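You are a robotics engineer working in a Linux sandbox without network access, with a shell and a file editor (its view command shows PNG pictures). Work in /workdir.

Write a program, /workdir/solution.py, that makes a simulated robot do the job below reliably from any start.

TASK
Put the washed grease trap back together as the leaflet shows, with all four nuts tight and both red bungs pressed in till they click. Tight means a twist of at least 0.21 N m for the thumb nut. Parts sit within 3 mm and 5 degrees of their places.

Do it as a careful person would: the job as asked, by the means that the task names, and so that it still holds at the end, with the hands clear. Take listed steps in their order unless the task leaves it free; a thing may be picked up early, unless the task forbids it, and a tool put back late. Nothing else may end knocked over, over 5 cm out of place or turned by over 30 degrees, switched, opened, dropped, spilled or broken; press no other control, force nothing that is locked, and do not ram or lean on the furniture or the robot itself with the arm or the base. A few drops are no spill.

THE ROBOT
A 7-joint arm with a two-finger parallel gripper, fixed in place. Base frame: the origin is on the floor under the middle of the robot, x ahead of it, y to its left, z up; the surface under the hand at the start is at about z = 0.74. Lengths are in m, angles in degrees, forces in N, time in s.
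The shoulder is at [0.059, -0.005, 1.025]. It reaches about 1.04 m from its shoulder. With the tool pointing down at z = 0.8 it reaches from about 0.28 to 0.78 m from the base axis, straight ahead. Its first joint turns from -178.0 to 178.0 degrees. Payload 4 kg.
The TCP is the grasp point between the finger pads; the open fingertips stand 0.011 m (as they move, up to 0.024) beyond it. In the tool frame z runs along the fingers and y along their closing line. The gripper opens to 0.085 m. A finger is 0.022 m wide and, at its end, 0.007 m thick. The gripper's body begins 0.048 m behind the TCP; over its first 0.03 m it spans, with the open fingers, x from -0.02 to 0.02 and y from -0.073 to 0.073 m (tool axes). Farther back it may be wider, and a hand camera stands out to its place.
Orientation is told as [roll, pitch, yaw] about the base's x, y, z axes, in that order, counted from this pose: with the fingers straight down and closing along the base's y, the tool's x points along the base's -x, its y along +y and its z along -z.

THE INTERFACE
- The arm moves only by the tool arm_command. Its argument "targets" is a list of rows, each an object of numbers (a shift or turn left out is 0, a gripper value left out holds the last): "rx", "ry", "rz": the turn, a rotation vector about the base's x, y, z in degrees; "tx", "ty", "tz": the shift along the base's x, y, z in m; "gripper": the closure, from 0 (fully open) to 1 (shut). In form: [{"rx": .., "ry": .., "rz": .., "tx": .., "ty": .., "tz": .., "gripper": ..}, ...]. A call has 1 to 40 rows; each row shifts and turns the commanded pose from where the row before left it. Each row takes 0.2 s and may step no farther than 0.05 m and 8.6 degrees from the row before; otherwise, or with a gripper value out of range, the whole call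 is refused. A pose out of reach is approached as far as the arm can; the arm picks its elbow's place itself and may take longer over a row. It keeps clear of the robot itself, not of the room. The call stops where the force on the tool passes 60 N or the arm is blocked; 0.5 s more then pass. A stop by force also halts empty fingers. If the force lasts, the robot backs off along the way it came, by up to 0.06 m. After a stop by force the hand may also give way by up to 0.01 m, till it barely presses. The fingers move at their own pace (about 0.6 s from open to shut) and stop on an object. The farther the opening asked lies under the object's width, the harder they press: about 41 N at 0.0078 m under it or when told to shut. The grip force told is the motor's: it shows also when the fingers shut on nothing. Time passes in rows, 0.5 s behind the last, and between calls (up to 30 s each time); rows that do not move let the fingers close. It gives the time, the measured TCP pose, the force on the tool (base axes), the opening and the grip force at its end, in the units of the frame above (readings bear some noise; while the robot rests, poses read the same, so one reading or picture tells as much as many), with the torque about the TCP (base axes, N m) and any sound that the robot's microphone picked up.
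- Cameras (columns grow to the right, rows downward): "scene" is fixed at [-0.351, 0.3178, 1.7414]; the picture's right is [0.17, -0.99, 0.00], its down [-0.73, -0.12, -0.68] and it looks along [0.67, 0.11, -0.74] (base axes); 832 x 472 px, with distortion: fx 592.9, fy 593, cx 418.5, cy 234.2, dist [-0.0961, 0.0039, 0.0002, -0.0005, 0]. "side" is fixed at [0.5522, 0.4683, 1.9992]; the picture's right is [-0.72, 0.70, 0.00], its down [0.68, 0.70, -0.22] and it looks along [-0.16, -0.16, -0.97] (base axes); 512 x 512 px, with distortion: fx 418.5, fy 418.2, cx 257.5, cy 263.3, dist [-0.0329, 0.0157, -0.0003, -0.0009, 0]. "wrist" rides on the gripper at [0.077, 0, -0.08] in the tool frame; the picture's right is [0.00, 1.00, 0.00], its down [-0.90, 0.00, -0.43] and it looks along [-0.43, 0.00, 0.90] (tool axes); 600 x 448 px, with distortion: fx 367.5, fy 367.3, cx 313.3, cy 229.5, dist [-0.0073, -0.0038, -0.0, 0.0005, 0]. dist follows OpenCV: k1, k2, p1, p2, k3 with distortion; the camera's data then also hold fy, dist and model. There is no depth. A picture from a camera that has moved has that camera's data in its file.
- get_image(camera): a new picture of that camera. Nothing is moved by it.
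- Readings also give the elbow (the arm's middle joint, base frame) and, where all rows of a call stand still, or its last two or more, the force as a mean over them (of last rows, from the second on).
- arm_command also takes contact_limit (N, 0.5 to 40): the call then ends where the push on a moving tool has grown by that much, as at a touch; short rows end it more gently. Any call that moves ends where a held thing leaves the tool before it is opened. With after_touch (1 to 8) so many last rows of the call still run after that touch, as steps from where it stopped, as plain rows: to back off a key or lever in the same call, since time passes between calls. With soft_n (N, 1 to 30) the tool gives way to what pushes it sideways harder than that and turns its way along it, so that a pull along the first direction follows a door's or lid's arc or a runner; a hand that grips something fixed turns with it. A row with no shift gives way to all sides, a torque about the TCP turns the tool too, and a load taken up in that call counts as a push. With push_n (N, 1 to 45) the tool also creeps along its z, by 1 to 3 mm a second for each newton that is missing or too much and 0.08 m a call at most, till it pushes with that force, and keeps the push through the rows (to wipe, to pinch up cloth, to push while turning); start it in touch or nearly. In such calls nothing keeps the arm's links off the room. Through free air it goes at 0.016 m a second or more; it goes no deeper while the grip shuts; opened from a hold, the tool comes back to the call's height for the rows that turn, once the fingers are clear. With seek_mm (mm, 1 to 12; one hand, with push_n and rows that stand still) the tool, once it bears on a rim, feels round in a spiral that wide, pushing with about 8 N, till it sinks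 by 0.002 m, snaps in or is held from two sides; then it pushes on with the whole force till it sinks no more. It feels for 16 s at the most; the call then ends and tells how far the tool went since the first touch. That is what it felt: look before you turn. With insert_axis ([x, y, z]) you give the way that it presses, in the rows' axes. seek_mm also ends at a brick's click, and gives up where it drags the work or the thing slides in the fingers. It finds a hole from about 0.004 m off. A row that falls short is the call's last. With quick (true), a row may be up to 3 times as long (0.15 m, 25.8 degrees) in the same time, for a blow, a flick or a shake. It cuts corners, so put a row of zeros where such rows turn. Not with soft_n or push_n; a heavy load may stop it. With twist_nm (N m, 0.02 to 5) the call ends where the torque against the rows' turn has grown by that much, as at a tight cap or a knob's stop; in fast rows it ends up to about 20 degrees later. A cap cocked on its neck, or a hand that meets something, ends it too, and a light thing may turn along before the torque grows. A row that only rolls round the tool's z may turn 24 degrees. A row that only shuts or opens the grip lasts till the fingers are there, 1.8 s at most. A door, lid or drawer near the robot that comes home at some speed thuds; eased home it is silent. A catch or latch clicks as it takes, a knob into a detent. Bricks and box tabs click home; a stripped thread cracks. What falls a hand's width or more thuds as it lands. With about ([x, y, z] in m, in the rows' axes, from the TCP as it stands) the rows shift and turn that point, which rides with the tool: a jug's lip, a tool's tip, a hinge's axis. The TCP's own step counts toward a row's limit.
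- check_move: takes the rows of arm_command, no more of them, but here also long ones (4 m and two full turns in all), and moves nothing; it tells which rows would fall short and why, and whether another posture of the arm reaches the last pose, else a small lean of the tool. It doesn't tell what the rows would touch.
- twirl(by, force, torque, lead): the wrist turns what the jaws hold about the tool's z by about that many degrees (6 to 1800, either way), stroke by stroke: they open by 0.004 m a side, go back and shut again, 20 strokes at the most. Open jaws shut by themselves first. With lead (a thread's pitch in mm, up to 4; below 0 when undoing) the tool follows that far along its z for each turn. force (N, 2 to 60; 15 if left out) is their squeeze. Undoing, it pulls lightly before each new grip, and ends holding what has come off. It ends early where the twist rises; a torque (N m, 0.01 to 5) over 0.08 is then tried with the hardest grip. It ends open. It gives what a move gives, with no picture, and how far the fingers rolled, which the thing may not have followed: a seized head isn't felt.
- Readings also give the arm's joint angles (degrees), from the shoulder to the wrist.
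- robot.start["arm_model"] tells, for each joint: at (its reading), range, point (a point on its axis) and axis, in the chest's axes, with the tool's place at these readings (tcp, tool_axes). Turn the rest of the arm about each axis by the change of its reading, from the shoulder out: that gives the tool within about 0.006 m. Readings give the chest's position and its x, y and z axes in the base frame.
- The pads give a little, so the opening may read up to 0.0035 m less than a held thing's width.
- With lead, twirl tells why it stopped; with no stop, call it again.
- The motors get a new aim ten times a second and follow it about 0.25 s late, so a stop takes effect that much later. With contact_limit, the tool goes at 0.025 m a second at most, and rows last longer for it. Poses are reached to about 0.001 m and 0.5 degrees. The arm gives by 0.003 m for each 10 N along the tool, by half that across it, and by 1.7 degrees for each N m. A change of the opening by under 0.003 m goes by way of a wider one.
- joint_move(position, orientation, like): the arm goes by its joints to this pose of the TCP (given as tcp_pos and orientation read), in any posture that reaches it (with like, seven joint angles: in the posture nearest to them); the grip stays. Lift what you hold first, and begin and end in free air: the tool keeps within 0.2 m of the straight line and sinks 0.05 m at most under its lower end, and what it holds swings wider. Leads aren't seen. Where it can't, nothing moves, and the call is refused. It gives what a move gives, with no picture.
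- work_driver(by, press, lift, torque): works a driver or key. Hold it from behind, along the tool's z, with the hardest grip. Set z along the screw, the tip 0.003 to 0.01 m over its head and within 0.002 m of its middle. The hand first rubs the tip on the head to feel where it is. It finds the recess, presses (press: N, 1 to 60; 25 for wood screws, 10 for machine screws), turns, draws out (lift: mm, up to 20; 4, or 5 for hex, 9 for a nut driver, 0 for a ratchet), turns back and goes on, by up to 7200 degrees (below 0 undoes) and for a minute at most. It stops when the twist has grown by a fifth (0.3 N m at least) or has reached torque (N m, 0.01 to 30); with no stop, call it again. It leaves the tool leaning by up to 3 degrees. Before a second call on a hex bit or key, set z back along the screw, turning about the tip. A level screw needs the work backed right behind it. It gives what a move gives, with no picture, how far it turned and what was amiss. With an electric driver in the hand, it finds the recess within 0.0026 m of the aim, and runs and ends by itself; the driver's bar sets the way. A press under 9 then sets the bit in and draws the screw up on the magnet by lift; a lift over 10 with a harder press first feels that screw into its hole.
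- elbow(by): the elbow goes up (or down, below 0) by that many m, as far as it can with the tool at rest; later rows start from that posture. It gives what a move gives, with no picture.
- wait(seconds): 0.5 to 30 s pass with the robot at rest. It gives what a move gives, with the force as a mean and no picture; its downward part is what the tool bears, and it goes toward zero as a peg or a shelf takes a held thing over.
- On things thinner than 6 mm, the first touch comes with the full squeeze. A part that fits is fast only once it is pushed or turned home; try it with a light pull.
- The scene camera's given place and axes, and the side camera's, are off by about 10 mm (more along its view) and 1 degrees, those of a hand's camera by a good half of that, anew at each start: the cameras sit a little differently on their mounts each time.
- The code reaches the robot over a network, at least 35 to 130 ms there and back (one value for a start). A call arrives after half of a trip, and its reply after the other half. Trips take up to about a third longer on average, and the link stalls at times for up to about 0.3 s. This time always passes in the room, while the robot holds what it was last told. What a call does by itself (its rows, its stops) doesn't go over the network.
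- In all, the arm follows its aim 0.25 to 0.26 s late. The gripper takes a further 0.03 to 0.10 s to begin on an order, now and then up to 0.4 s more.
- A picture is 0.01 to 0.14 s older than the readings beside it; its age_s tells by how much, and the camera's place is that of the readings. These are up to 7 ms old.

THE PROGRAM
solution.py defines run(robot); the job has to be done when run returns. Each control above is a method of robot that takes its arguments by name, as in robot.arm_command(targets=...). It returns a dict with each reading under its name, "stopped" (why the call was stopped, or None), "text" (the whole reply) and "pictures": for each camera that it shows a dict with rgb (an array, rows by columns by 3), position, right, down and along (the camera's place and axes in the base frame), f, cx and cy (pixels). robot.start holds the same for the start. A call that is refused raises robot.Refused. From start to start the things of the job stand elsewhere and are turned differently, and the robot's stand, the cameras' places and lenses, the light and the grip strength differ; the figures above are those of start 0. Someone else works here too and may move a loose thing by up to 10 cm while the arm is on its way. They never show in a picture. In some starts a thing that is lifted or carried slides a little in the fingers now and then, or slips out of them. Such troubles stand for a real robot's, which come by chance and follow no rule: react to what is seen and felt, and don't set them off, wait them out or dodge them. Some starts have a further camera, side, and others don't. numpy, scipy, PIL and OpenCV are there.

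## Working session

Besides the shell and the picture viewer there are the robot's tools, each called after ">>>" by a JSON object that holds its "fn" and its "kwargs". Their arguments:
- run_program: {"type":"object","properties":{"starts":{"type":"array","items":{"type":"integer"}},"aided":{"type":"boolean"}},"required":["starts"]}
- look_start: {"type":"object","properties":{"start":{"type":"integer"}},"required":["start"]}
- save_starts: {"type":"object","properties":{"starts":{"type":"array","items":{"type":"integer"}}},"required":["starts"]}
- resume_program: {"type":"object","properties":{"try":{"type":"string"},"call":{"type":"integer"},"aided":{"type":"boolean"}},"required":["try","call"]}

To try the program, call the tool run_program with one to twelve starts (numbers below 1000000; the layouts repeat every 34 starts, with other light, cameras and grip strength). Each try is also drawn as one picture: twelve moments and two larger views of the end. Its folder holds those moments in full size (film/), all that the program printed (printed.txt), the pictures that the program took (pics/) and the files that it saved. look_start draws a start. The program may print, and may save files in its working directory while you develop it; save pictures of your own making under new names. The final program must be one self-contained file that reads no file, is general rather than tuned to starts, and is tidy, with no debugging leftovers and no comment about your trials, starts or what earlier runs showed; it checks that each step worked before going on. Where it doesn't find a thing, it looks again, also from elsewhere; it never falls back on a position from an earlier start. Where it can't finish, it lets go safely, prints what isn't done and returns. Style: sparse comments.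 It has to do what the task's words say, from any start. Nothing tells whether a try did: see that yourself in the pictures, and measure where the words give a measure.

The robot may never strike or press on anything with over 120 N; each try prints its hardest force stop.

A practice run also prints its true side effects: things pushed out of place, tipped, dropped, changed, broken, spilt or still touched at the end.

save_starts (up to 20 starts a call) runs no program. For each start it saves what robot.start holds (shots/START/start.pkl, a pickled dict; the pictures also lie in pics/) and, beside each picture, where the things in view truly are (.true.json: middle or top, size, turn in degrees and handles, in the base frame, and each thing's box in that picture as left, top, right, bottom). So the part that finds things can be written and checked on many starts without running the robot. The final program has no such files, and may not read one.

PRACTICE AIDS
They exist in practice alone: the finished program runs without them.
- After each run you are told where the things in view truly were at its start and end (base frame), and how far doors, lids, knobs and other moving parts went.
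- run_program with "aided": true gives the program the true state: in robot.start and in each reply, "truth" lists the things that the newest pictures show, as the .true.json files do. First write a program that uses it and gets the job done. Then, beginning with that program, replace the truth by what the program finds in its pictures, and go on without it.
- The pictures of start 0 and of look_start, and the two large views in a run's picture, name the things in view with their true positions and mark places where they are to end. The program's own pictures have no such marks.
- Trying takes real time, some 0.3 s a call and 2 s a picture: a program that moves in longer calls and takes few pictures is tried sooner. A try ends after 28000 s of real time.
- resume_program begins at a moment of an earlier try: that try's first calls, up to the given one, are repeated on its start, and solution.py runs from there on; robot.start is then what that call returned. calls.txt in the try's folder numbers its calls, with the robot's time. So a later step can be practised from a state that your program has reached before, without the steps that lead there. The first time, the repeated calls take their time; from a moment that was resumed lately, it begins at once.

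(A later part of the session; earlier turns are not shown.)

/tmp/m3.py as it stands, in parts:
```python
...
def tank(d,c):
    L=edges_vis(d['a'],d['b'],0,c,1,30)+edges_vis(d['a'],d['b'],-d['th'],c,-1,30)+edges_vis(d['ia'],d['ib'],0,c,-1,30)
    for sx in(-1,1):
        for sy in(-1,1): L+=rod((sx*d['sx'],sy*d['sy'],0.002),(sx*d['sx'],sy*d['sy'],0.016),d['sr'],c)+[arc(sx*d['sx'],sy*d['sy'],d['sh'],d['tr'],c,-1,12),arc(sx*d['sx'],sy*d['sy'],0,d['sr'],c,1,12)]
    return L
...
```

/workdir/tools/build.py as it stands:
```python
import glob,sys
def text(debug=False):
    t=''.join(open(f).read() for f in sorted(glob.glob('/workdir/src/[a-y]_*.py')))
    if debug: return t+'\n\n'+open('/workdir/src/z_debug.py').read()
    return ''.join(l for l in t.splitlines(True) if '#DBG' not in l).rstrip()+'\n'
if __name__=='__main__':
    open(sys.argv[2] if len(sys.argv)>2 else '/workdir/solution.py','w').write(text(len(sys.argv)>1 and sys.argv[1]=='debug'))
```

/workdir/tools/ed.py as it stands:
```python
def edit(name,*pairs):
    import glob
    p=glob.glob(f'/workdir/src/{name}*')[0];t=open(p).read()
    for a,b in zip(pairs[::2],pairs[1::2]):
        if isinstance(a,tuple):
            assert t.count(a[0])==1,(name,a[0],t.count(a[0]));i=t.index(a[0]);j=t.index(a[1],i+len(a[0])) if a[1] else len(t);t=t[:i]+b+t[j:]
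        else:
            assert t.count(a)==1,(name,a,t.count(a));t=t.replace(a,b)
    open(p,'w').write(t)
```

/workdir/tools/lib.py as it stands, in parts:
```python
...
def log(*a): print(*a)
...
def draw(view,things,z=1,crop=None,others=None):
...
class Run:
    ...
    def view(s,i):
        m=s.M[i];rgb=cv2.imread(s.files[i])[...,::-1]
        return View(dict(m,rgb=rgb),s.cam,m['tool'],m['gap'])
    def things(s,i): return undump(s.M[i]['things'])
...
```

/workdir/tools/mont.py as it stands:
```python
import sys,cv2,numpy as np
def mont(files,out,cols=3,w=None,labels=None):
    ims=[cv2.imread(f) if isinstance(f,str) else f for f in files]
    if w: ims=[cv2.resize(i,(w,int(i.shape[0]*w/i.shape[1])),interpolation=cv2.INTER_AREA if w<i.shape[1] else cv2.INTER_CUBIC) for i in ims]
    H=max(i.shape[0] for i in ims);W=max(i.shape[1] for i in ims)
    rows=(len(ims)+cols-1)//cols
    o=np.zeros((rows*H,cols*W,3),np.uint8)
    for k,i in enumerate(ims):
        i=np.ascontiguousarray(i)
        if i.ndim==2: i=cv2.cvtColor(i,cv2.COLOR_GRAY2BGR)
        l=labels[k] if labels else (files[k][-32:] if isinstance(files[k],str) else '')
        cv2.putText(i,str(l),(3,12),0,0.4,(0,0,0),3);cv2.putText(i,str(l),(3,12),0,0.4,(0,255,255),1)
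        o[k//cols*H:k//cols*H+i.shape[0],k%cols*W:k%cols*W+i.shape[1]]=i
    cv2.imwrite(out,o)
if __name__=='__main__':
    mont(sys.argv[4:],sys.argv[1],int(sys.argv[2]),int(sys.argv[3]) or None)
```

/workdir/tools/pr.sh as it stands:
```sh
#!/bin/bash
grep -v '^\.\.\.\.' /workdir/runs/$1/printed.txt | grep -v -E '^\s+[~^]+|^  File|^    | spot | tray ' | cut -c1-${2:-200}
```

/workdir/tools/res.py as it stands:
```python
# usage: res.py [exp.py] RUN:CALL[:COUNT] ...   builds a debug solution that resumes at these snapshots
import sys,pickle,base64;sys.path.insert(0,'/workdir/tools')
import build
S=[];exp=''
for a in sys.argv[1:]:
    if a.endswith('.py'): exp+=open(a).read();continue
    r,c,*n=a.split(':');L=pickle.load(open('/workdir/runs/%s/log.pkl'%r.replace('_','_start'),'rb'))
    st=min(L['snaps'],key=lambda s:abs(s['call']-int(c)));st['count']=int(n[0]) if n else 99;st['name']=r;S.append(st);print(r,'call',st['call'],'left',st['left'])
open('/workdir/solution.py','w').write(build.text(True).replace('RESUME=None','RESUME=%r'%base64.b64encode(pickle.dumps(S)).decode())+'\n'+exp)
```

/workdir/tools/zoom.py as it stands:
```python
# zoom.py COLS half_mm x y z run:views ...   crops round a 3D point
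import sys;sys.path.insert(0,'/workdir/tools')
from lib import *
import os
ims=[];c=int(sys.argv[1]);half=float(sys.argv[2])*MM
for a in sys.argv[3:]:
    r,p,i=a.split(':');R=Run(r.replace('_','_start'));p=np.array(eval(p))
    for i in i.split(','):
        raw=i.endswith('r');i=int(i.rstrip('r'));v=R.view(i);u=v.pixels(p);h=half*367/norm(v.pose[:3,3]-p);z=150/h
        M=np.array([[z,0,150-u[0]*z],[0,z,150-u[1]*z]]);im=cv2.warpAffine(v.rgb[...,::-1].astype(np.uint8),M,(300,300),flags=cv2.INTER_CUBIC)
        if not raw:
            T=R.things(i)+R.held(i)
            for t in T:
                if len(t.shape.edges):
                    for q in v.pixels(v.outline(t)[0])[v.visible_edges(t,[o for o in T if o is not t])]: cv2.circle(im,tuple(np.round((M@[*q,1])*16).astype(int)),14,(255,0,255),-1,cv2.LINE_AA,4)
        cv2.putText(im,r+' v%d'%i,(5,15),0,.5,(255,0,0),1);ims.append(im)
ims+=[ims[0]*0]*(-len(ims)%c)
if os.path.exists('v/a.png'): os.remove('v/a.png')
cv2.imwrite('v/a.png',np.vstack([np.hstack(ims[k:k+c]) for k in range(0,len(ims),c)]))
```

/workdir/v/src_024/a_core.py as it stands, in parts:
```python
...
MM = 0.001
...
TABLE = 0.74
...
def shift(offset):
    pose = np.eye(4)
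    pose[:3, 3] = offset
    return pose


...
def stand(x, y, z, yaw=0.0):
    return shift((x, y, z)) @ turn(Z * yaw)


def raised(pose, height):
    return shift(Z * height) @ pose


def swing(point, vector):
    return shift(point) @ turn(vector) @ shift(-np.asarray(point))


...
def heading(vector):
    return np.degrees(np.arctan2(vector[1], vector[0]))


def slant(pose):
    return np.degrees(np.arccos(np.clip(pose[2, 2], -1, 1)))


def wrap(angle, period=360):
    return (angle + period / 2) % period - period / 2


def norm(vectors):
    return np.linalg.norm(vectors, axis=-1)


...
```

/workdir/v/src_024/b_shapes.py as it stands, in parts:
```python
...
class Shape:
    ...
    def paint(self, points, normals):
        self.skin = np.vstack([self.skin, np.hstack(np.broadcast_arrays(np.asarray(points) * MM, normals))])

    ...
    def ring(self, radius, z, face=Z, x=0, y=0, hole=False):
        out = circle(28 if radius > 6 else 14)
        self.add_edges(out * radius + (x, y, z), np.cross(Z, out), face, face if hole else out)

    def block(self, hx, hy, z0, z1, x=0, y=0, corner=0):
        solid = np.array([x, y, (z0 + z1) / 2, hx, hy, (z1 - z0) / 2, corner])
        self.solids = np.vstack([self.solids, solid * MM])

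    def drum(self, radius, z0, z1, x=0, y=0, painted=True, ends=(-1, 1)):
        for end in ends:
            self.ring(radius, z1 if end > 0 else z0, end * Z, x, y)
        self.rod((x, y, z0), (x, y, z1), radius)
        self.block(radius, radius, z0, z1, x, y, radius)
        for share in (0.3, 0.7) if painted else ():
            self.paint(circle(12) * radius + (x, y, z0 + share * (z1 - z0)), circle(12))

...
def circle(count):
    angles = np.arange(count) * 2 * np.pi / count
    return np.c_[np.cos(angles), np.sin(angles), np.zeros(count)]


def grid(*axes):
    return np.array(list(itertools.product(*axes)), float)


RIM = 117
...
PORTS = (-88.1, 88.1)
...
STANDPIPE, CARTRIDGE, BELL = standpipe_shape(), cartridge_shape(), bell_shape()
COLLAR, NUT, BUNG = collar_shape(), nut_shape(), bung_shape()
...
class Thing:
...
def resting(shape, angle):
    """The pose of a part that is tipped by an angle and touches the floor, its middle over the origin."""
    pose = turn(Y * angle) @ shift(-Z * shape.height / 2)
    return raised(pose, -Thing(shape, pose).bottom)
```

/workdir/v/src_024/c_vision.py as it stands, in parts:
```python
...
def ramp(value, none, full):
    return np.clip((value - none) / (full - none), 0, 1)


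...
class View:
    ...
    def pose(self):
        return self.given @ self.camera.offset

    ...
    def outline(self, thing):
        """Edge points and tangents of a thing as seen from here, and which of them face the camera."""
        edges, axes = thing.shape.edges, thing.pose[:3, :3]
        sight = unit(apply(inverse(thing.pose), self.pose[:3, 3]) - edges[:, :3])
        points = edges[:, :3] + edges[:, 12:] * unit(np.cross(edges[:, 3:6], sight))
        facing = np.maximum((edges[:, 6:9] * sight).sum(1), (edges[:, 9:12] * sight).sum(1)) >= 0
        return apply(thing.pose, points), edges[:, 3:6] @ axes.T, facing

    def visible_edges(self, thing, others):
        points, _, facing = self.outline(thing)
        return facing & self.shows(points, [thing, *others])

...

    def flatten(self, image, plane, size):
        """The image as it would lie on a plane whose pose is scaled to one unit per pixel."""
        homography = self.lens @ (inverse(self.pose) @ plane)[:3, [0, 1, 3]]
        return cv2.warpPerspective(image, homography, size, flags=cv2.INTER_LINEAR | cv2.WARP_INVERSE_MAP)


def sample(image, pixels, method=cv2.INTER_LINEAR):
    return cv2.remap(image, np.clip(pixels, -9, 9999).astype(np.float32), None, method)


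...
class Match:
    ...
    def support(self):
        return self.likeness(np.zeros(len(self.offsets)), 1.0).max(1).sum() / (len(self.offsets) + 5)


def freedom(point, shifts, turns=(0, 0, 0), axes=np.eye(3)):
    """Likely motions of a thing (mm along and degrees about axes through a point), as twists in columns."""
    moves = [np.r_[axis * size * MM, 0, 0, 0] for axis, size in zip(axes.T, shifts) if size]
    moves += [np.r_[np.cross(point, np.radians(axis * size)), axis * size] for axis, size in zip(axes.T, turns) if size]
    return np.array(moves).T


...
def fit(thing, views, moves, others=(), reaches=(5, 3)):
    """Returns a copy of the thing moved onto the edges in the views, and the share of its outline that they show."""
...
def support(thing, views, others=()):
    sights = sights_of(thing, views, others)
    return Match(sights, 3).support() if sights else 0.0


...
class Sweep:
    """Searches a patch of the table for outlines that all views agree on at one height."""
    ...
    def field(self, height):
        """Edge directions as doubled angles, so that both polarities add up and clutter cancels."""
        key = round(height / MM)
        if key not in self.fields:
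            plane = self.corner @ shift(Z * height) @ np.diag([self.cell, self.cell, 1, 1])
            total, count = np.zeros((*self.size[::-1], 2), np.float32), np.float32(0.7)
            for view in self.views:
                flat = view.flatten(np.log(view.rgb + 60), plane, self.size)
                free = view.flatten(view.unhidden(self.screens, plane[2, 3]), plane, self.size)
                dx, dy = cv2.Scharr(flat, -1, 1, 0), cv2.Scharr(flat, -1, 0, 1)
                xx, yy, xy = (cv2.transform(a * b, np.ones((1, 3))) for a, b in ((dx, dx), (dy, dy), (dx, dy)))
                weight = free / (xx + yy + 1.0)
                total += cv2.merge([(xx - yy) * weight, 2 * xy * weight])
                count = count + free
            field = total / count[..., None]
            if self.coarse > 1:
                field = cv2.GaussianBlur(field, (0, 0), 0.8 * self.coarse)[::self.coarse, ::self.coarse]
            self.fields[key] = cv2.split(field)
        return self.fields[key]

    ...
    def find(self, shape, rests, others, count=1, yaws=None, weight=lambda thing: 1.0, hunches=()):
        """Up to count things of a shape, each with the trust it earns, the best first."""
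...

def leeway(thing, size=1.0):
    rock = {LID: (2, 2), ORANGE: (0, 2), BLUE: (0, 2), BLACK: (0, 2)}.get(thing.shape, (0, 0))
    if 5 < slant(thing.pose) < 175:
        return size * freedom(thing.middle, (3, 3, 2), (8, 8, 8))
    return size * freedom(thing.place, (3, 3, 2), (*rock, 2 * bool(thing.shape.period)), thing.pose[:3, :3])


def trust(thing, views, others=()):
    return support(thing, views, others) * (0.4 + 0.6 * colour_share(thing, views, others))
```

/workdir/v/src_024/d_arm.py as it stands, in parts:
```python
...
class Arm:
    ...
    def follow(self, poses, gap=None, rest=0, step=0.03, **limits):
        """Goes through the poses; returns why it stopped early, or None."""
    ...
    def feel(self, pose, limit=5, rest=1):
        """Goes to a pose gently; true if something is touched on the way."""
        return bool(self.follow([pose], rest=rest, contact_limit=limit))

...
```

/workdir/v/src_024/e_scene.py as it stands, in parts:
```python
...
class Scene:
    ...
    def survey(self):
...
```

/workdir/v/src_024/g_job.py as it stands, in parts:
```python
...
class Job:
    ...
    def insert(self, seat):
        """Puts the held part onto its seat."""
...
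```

```bash
cd /workdir; cat > /tmp/e_bung.py <<'E'
def _exp(job):
    job.scene.survey();arm=job.arm
    arm.aim=arm.pose;arm.asked_gap=0.0
    top=raised(arm.pose,0.907-arm.pose[2,3])
    arm.follow([raised(top,.008)],rest=2);arm.feel(raised(top,-.006),3)
    for f in (15,22,30,40):
        arm.follow([],rest=6,push_n=f,insert_axis=[0,0,-1])
        log('push',f,(arm.pose[:3,3]-top[:3,3])/MM,arm.force,arm.reading['torque'],arm.heard);print(arm.reading['text'][:600])
        if arm.heard: break
    arm.follow([raised(arm.aim,.05)],rest=2)
    log('end',(arm.pose[:3,3]-top[:3,3])/MM,arm.force,arm.heard)
Job.assemble=_exp
E
python3 tools/res.py /tmp/e_bung.py 024_90:797 024_78:713; python3 - <<'E'
import sys;sys.path.insert(0,'/workdir/tools')
from lib import *
for n,ids in (('024_start78',(132,133,134,135)),('024_start90',(139,140))):
    R=Run(n);T=R.things(ids[0]);tank=T[0];V=[R.view(i) for i in ids]
    seat=tank.pose@shift(np.array([PORTS[0],0,RIM+1.4])*MM)
    res=[]
    for r in grid((-10,0,10),(-10,0,10),[0]):
        b=Thing(BUNG,swing(seat[:3,3],r)@raised(seat,.004))
        s,sc=fit(b,V,freedom(b.middle,(3,3,3),(8,8,0)),T,(8,5,3,3));res.append((sc,(s.place-seat[:3,3])/MM,slant(s.pose),s.pose[:2,2]))
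    for r in sorted(res,key=first,reverse=True)[:3]: print(n,r)
E
```

```text
024_90 call 797 left 2
024_78 call 713 left 2
024_start78 (np.float64(0.7941292205992478), array([-0.48 , -1.489,  3.347]), np.float64(14.81647504284645), array([0.12 , 0.226]))
024_start78 (np.float64(0.7849811662632484), array([-0.338, -1.537,  3.361]), np.float64(14.805632694379366), array([0.115, 0.228]))
024_start78 (np.float64(0.7809296252753445), array([-0.286, -1.538,  3.376]), np.float64(14.666543295256103), array([0.111, 0.227]))
024_start90 (np.float64(0.8170555805114782), array([ 0.509, -0.966,  2.462]), np.float64(11.274936322097131), array([0.116, 0.157]))
024_start90 (np.float64(0.8150399367461374), array([ 1.03 , -0.583,  2.281]), np.float64(9.265026395197637), array([0.086, 0.136]))
024_start90 (np.float64(0.6989732358009589), array([ 3.164, -1.923,  2.485]), np.float64(14.522862834919824), array([-0.073,  0.24 ]))
```

>>> {"fn": "resume_program", "kwargs": {"try": "024_start90", "call": 824, "aided": true}}

```text
start 90: the program ran to its end; ended at 1530 s after 10 calls; force stops 0; side effects: none; picture: runs/026_start90/film.png
truly, at the start (base frame, m): grease trap tank middle [0.479, 0.536, 0.808], turned -123.0 degrees; strainer basket middle [0.528, 0.154, 0.794], turned -74.0 degrees; slotted black baffle middle [0.65, 0.251, 0.795], turned 45.0 degrees; blue weir baffle middle [0.617, 0.218, 0.795], turned 45.0 degrees; orange outlet baffle middle [0.684, 0.285, 0.795], turned 45.0 degrees; enzyme cartridge middle [0.734, 0.045, 0.784], turned 152.0 degrees; white standpipe middle [0.621, 0.056, 0.777], turned -34.0 degrees; grey trap bell middle [0.621, -0.058, 0.773], turned 80.0 degrees; grease trap lid middle [0.124, 0.703, 0.776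], turned 110.0 degrees; nylon collar middle [0.337, 0.32, 0.748], turned 61.0 degrees; nylon collar middle [0.413, 0.246, 0.748], turned 105.0 degrees; nylon collar middle [0.297, 0.284, 0.748], turned 103.0 degrees; nylon collar middle [0.449, 0.307, 0.744], turned 54.0 degrees; thumb nut middle [0.506, 0.297, 0.747], turned 152.0 degrees; thumb nut middle [0.517, 0.355, 0.747], turned 35.0 degrees; thumb nut middle [0.378, 0.293, 0.751], turned -45.0 degrees
truly, at the end (base frame, m): grease trap tank middle [0.479, 0.536, 0.808], turned -123.0 degrees; grey trap bell middle [0.431, 0.461, 0.812], turned 132.0 degrees; grease trap lid middle [0.478, 0.537, 0.878], turned 57.0 degrees; nylon collar middle [0.603, 0.627, 0.864], turned 116.0 degrees; nylon collar middle [0.51, 0.687, 0.864], turned -123.0 degrees; nylon collar middle [0.356, 0.445, 0.864], turned 106.0 degrees; nylon collar middle [0.449, 0.386, 0.864], turned 56.0 degrees; thumb nut middle [0.51, 0.686, 0.876], turned -25.0 degrees; thumb nut middle [0.603, 0.627, 0.876], turned -160.0 degrees; thumb nut middle [0.448, 0.386, 0.876], turned -115.0 degrees; thumb nut middle [0.356, 0.446, 0.876], turned -5.0 degrees; cleanout bung middle [0.526, 0.611, 0.868], turned -4.0 degrees; cleanout bung middle [0.202, 0.311, 0.75], turned -132.0 degrees; grease trap leaflet middle [0.705, 0.722, 0.873], turned -44.0 degrees
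................................................................................................................................................................................................................................................................................................................................................................................................................................................................................................................................................................................................................................................................................................................................................................................................................................................................................................................................................................................................................................................................................................................................................................................................................................................................................................................................................................................................................................................................................................................................................................................................................................................................................................................................................................................................................................................................................................................................................................................................................................................................................................................................................................................................................................................................................................................................................................................................................................................................................................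.......................................................
723 v0 1530s END left 0 real 18.3 cpu 0.439
```

```bash
cd /workdir; tools/pr.sh 026* 400 | grep -v "stops so far"
```

```text
718 v0 1521s push 15 [0.6 0.8 0.100] [-2.58 -3.97 11.5] [-0.12 0.070 -0.020] 
t: 1521.0
tcp_pos: [0.5261, 0.6123, 0.9071]
orientation: [0.1, 24.5, -129.5]
wrist_force: [-2.8, -4.9, 14.0]
mean force: [-2.58, -3.97, 11.48]
torque: [-0.12, 0.07, -0.02]
finger_gap: 0.0
grip_force: 20.5
joint angles: [48.0, 54.6, -13.5, 51.7, 16.0, 50.6, -10.7]
elbow: [0.2936, 0.2489, 1.2684]
joints allow a turn about the tool's z of: [190.0, -200.0]
chest position: [-0.0002, -0.0004, 1.0247]
chest axes: [[1.0, 0.0, 0.0003], [0.0, 1.0, 0.0004], [-0.0003, -0.0004, 1.0]]
719 v0 1523s push 22 [1.1 1.3 -0.100] [-4.73 -6.12 20.1] [-0.16 0.16 0.000] 
t: 1522.7
tcp_pos: [0.5266, 0.6128, 0.9069]
orientation: [0.1, 24.9, -129.6]
wrist_force: [-5.0, -7.2, 21.6]
mean force: [-4.73, -6.12, 20.08]
torque: [-0.16, 0.16, 0.0]
finger_gap: 0.0
grip_force: 20.0
joint angles: [48.0, 54.5, -13.4, 52.2, 16.1, 49.8, -10.8]
elbow: [0.2928, 0.2497, 1.2711]
joints allow a turn about the tool's z of: [190.0, -200.0]
chest position: [-0.0005, -0.0006, 1.0248]
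chest axes: [[1.0, 0.0, 0.0005], [0.0, 1.0, 0.0006], [-0.0005, -0.0006, 1.0]]
720 v0 1524s push 30 [1.3 1.7 -0.3] [-6.51 -9.02 27.9] [-0.24 0.16 -0.010] 
t: 1524.5
tcp_pos: [0.5268, 0.6132, 0.9067]
orientation: [0.1, 25.3, -129.6]
wrist_force: [-6.0, -9.0, 29.7]
mean force: [-6.51, -9.02, 27.95]
torque: [-0.24, 0.16, -0.01]
finger_gap: 0.0
grip_force: 20.1
joint angles: [48.0, 54.4, -13.2, 52.6, 16.2, 49.2, -11.0]
elbow: [0.2953, 0.2486, 1.2699]
joints allow a turn about the tool's z of: [190.0, -200.0]
chest position: [-0.0006, -0.0008, 1.0248]
chest axes: [[1.0, 0.0, 0.0007], [0.0, 1.0, 0.0009], [-0.0007, -0.0009, 1.0]]
721 v0 1526s !! heard: snap  [-9.44 -13.2 36.3] 0.000
721 v0 1526s push 40 [0.7 0.7 -3.4] [-9.44 -13.2 36.3] [-0.41 0.3 0.000] heard: snap
t: 1526.2
tcp_pos: [0.5262, 0.6122, 0.9036]
orientation: [0.1, 25.3, -129.6]
wrist_force: [-11.1, -15.1, 37.9]
mean force: [-9.44, -13.16, 36.31]
torque: [-0.41, 0.3, 0.0]
finger_gap: 0.0
grip_force: 20.3
joint angles: [48.0, 54.4, -13.2, 53.2, 16.2, 48.5, -11.1]
elbow: [0.2953, 0.2486, 1.2699]
joints allow a turn about the tool's z of: [190.0, -200.0]
chest position: [-0.0008, -0.001, 1.0245]
chest axes: [[1.0, 0.0, 0.001], [0.0, 1.0, 0.0012], [-0.001, -0.0012, 1.0]]
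heard: snap
722 v0 1528s end [0.000 -0.2 9.1] [-0.12 -0.050 0.52] heard: snap
The grease trap is back together.
723 v0 1530s END left 0 real 18.3 cpu 0.439
```

```bash
cd /workdir
python3 tools/zoom.py 6 24 024_70:.328,.204,.752:107r,108r,109r,110r,111r,112r; cp v/a.png v/b.png; python3 tools/zoom.py 6 50 024_72:.393,.152,.771:28r,29r,31r,34r,35r,36r,37r,38r,39r,40r,41r,42r; python3 -c "
import cv2,numpy as np
cv2.imwrite('v/a.png',np.vstack([cv2.imread('v/b.png'),cv2.imread('v/a.png')]))"
```

```text
(no output)
```

View /workdir/v/a.png

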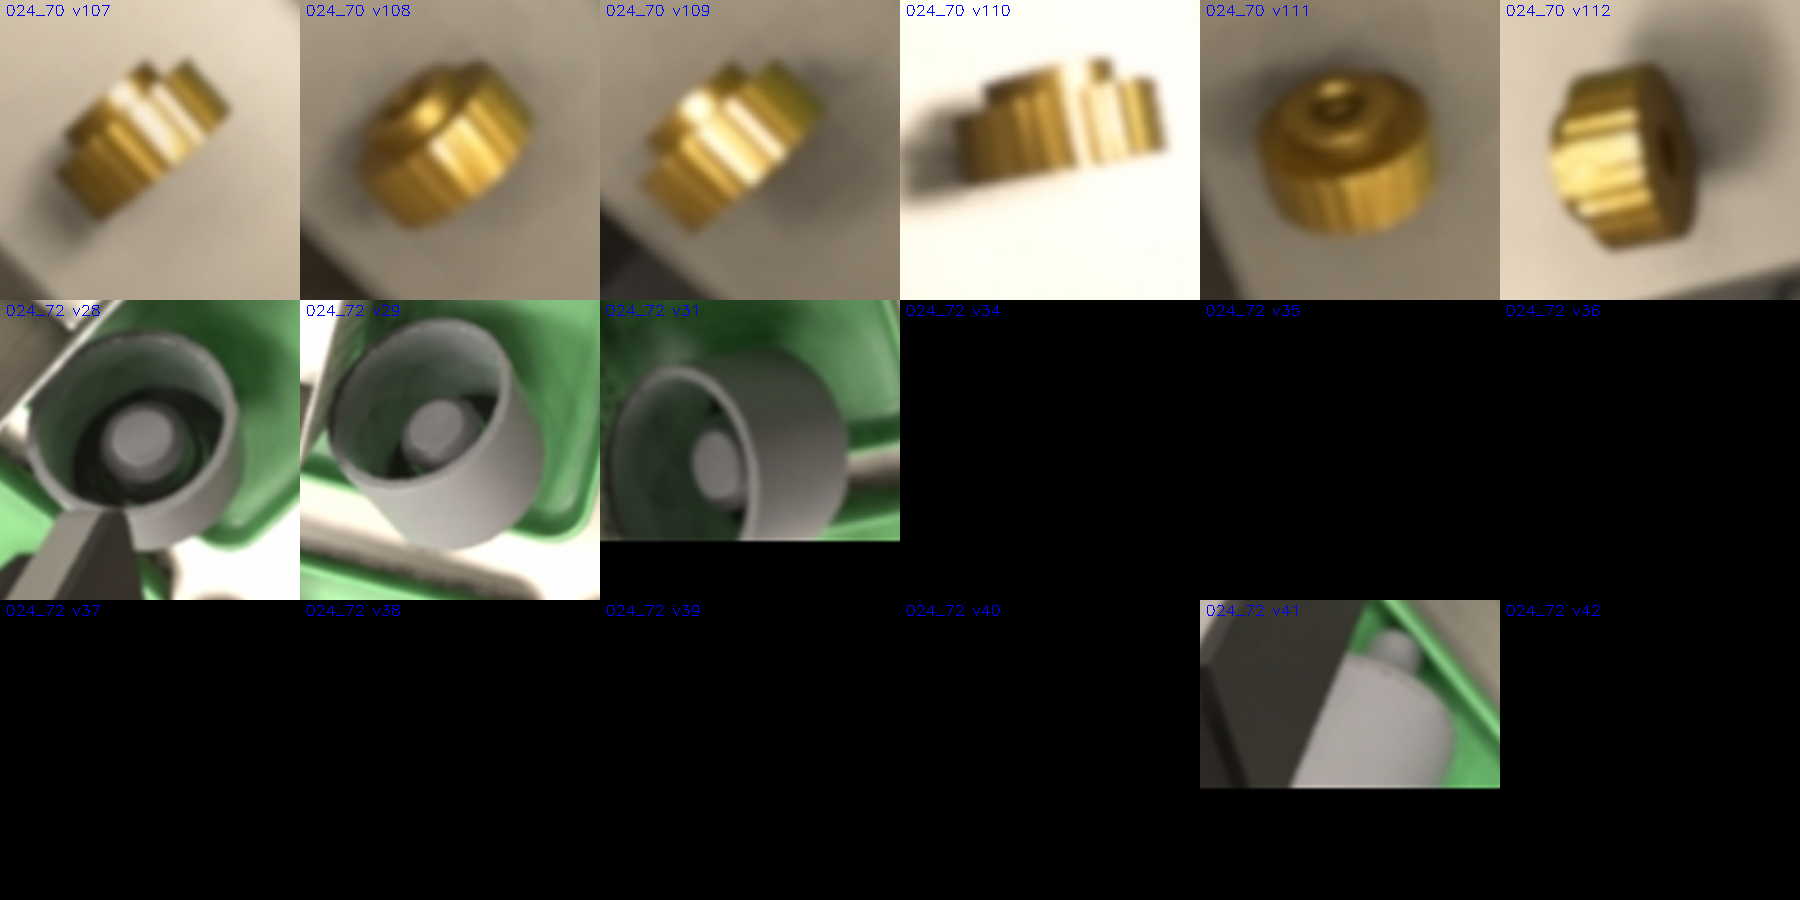

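```bash
cd /workdir; python3 - <<'E'
import sys;sys.path.insert(0,'tools')
from ed import edit
edit('b_','''    shape.drum(7.7, 44, 66, painted=False, ends=[1])
''','''    shape.drum(7.7, 44, 66, painted=False, ends=[1])
    shape.ring(24.3, 0, -Z, hole=True)
''','''    shape.drum(9, 0, 9, painted=False)
''','''    shape.drum(9, 0, 9, painted=False)
    shape.paint(circle(8) * 9 + Z * 4.5, circle(8))
''','''    shape.block(8.5, 8.5, 0, 4, corner=8.5)
    for radius, z, face in ((4.3, 15, Z), (4.3, 0, -Z), (8.5, 0, -Z)):
''','''    shape.drum(8.5, 0, 4, painted=False, ends=[-1])
    shape.paint(circle(8) * 14 + Z * 10, circle(8))
    for radius, z, face in ((4.3, 15, Z), (4.3, 0, -Z)):
''','''    shape.block(12.5, 12.5, 0, 8.8, corner=12.5)
    shape.ring(12.5, 0, -Z, hole=True)
''','''    shape.drum(12.5, 0, 8.8, painted=False, ends=[-1])
''')
E
cat > /tmp/d1.py <<'E'
import sys;sys.path.insert(0,'/workdir/tools')
from lib import *
ims=[]
for n,sh,p,ids in (('024_start70',NUT,(.328,.204),(107,108)),('024_start70',NUT,(.328,.204),(109,110,111)),('024_start72',BELL,(.393,.152),(28,29))):
    R=Run(n);T=R.things(ids[0]);V=[R.view(i) for i in ids]
    t0=time.time();sw=Sweep(V,shift([*p,TABLE]),[.03+sh.extent]*2)
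    best=[]
    for a in (0,25,55,90,125,155,180):
        for th,sc in sw.find(sh,[raised(resting(sh,a),h) for h in (0,.004)],T,1): print(n,a,'%.2f'%sc,'%.2f'%support(th,V,T),th.middle,'%.0f'%slant(th.pose),'%.1f'%((th.bottom-TABLE)/MM));best.append((sc,th))
    print(time.time()-t0)
    th=max(best,key=first)[1]
    ims+=[cv2.resize(draw(v,[th],crop=250,others=T),(250,250)) for v in V]
cv2.imwrite('v/a.png',np.hstack(ims))
E
python3 /tmp/d1.py
```

```text
024_start70 0 0.26 0.32 [0.328 0.204 0.747] 0 -0.7
024_start70 25 0.27 0.33 [0.328 0.202 0.75 ] 29 -1.0
024_start70 55 0.19 0.24 [0.331 0.206 0.752] 49 -0.9
024_start70 90 0.21 0.28 [0.327 0.156 0.75 ] 81 -4.2
024_start70 125 0.19 0.28 [0.324 0.203 0.755] 121 -0.9
024_start70 155 0.20 0.31 [0.324 0.202 0.753] 151 -0.0
024_start70 180 0.24 0.30 [0.327 0.204 0.75 ] 180 2.6
3.1393933296203613
024_start70 0 0.21 0.25 [0.328 0.203 0.75 ] 0 2.8
024_start70 25 0.27 0.30 [0.327 0.204 0.751] 31 0.7
024_start70 55 0.23 0.30 [0.316 0.195 0.752] 59 -1.4
024_start70 90 0.67 0.67 [0.325 0.207 0.754] 89 0.4
024_start70 125 0.24 0.28 [0.328 0.207 0.757] 122 1.0
024_start70 155 0.26 0.30 [0.328 0.206 0.758] 150 4.2
024_start70 180 0.19 0.24 [0.329 0.203 0.753] 180 6.0
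3.6708898544311523
024_start72 0 0.25 0.31 [0.407 0.152 0.774] 0 1.3
024_start72 25 0.37 0.39 [0.415 0.151 0.781] 24 -0.4
024_start72 55 0.32 0.35 [0.406 0.15  0.782] 54 0.5
024_start72 90 0.28 0.31 [0.421 0.197 0.767] 94 -1.4
024_start72 125 0.48 0.48 [0.388 0.154 0.774] 126 5.5
024_start72 155 0.27 0.42 [0.431 0.15  0.776] 154 3.4
024_start72 180 0.18 0.24 [0.401 0.144 0.773] 180 -0.2
19.274085521697998
```

View /workdir/v/a.png

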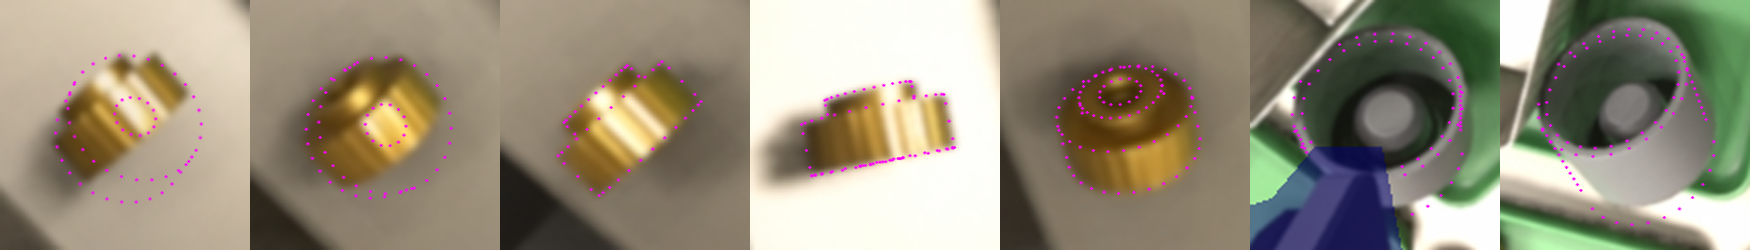

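```bash
cd /workdir; python3 - <<'E'
import sys;sys.path.insert(0,'tools')
from ed import edit
edit('c_','''    def flatten(self, image, plane, size):
''','''    @functools.cached_property
    def edges(self):
        """For each of twelve directions, the pixels that lie on an edge running about that way."""
        dx, dy, xx, yy, xy = gradients(np.log(self.rgb + 60))
        edges = cv2.Canny(np.int16(dx * 100), np.int16(dy * 100), 40, 90, L2gradient=True) * self.free > 0
        normal = np.degrees(np.arctan2(2 * xy, xx - yy)) / 2
        return np.array([edges & (np.abs(wrap(normal + 90 - angle, 180)) < 20) for angle in range(0, 180, 15)])

    @functools.cached_property
    def edge_distances(self):
        return np.array([cv2.distanceTransform(np.uint8(~layer), cv2.DIST_L2, 3) for layer in self.edges])

    def misses(self, thing, others, shifts):
        """For each shift of a thing, how far its visible outline is from like edges, in metres."""
        chosen = self.visible_edges(thing, others)
        points, tangents, _ = (column[chosen] for column in self.outline(thing))
        pixels, moves = self.pixels(points), self.pixels(thing.middle + shifts) - self.pixels(thing.middle)
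        layers = np.round(heading((self.pixels(points + tangents * 1e-4) - pixels).T) / 15).astype(int) % 12
        columns, rows = np.clip(pixels[:, None] + moves + 0.5, 0, np.subtract(self.size, 1)).astype(int).T
        return self.edge_distances[layers, rows, columns] * norm(self.pose[:3, 3] - thing.middle) / self.lens[0, 0]

    def flatten(self, image, plane, size):
''','''def sample(image''','''def gradients(image):
    """The slopes of a colour image, and their products summed over the colours."""
    dx, dy = cv2.Scharr(image, -1, 1, 0), cv2.Scharr(image, -1, 0, 1)
    return dx, dy, *(cv2.transform(a * b, np.ones((1, 3))) for a, b in ((dx, dx), (dy, dy), (dx, dy)))


def sample(image''','''                dx, dy = cv2.Scharr(flat, -1, 1, 0), cv2.Scharr(flat, -1, 0, 1)
                xx, yy, xy = (cv2.transform(a * b, np.ones((1, 3))) for a, b in ((dx, dx), (dy, dy), (dx, dy)))
''','''                _, _, xx, yy, xy = gradients(flat)
''','''def leeway(''','''def tumbles(shape, views, spot, others):
    """The likeliest poses of a round part that lies anyhow near a spot."""
    step, found = shape.extent / 16 + 0.8 * MM, []
    shifts = grid(*[np.arange(-8, 9) * step] * 2, (0, 4 * MM))
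    for angle in range(0, 181, 15):
        for yaw in np.linspace(0, 360, int(24 * np.sin(np.radians(angle))) + 1, endpoint=False):
            thing = Thing(shape, stand(*spot, yaw) @ resting(shape, angle))
            near = ramp(np.hstack([view.misses(thing, others, shifts) for view in views]), 1.5 * step, 0)
            scores = near.sum(1) / (near.shape[1] + 20)
            found.append((scores.max(), shift(shifts[scores.argmax()]) @ thing.pose))
    return [pose for _, pose in sorted(found[1:-1], key=first)[-12:] + [found[0], found[-1]]]


def leeway(''')
E
cat > /tmp/d1.py <<'E'
import sys;sys.path.insert(0,'/workdir/tools')
from lib import *
ims=[]
for n,sh,p,ids in (('024_start70',NUT,(.333,.2),(107,108)),('024_start70',NUT,(.32,.214),(109,110,111)),('024_start72',BELL,(.403,.14),(28,29))):
    R=Run(n);T=R.things(ids[0]);V=[R.view(i) for i in ids]
    t0=time.time();best=[]
    P=tumbles(sh,V,[*p,TABLE],T);print(time.time()-t0)
    for pose in P:
        th=Thing(sh,pose)
        for reaches in ((10,6,4),(5,3)): th,_=fit(th,V,leeway(th),T,reaches)
        sc=trust(th,V,T)
        print(n,'%.0f %.2f'%(slant(pose),sc),th.middle,'%.0f'%slant(th.pose),'%.1f'%((th.bottom-TABLE)/MM));best.append((sc,th))
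    print(time.time()-t0)
    th=max(best,key=first)[1]
    ims+=[cv2.resize(draw(v,[th],crop=250,others=T),(250,250)) for v in V]
E=[cv2.cvtColor(np.uint8(v.edges.any(0))*255,cv2.COLOR_GRAY2BGR) for v in (V[0],V[1],Run('024_start70').view(108))]
cv2.imwrite('v/a.png',np.vstack([np.hstack(ims),np.hstack(E)[:,:1750]]))
E
python3 /tmp/d1.py
```

```text
1.854008674621582
024_start70 120 0.26 [0.327 0.205 0.754] 124 -2.2
024_start70 165 0.17 [0.32  0.205 0.757] 158 4.5
024_start70 165 0.24 [0.328 0.201 0.746] 154 -7.0
024_start70 165 0.19 [0.324 0.203 0.756] 160 3.9
024_start70 105 0.33 [0.325 0.205 0.758] 87 4.1
024_start70 90 0.41 [0.327 0.205 0.753] 84 -1.6
024_start70 75 0.32 [0.322 0.203 0.753] 87 -1.3
024_start70 90 0.35 [0.326 0.206 0.758] 87 4.2
024_start70 90 0.48 [0.328 0.204 0.752] 90 -1.9
024_start70 90 0.61 [0.325 0.207 0.753] 89 -1.2
024_start70 75 0.62 [0.326 0.207 0.753] 88 -1.5
024_start70 90 0.61 [0.325 0.207 0.753] 90 -1.1
024_start70 0 0.28 [0.328 0.204 0.747] 0 -0.8
024_start70 180 0.24 [0.328 0.204 0.749] 180 1.2
2.371337413787842
2.8913702964782715
024_start70 120 0.26 [0.327 0.205 0.754] 125 -1.8
024_start70 75 0.66 [0.325 0.207 0.755] 90 0.5
024_start70 75 0.33 [0.326 0.206 0.754] 81 -0.1
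024_start70 75 0.67 [0.325 0.207 0.754] 90 0.5
024_start70 105 0.67 [0.325 0.207 0.754] 90 0.5
024_start70 75 0.49 [0.328 0.204 0.755] 90 0.6
024_start70 90 0.28 [0.326 0.205 0.756] 90 1.5
024_start70 105 0.66 [0.325 0.207 0.754] 90 0.5
024_start70 90 0.33 [0.327 0.207 0.758] 94 3.5
024_start70 90 0.55 [0.328 0.204 0.755] 91 0.7
024_start70 90 0.67 [0.325 0.207 0.755] 90 0.5
024_start70 90 0.66 [0.325 0.207 0.754] 90 0.5
024_start70 0 0.24 [0.328 0.202 0.747] 0 -0.4
024_start70 180 0.19 [0.329 0.202 0.753] 180 5.6
3.6064469814300537
1.9706768989562988
024_start72 150 0.45 [0.401 0.155 0.772] 141 1.2
024_start72 120 0.42 [0.387 0.161 0.767] 123 -1.5
024_start72 165 0.19 [0.422 0.142 0.774] 176 0.2
024_start72 120 0.58 [0.393 0.151 0.772] 134 4.0
024_start72 165 0.18 [0.426 0.14  0.776] 159 2.6
024_start72 135 0.51 [0.392 0.152 0.771] 131 2.8
024_start72 165 0.19 [0.421 0.15  0.775] 165 1.4
024_start72 165 0.16 [0.422 0.142 0.774] 178 0.8
024_start72 165 0.19 [0.42  0.15  0.775] 167 0.8
024_start72 150 0.58 [0.394 0.151 0.774] 134 5.1
024_start72 135 0.56 [0.393 0.152 0.773] 133 4.7
024_start72 135 0.59 [0.393 0.151 0.773] 134 4.8
024_start72 0 0.23 [0.407 0.143 0.773] 0 -0.1
024_start72 180 0.16 [0.422 0.144 0.775] 180 2.3
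2.4152133464813232
```

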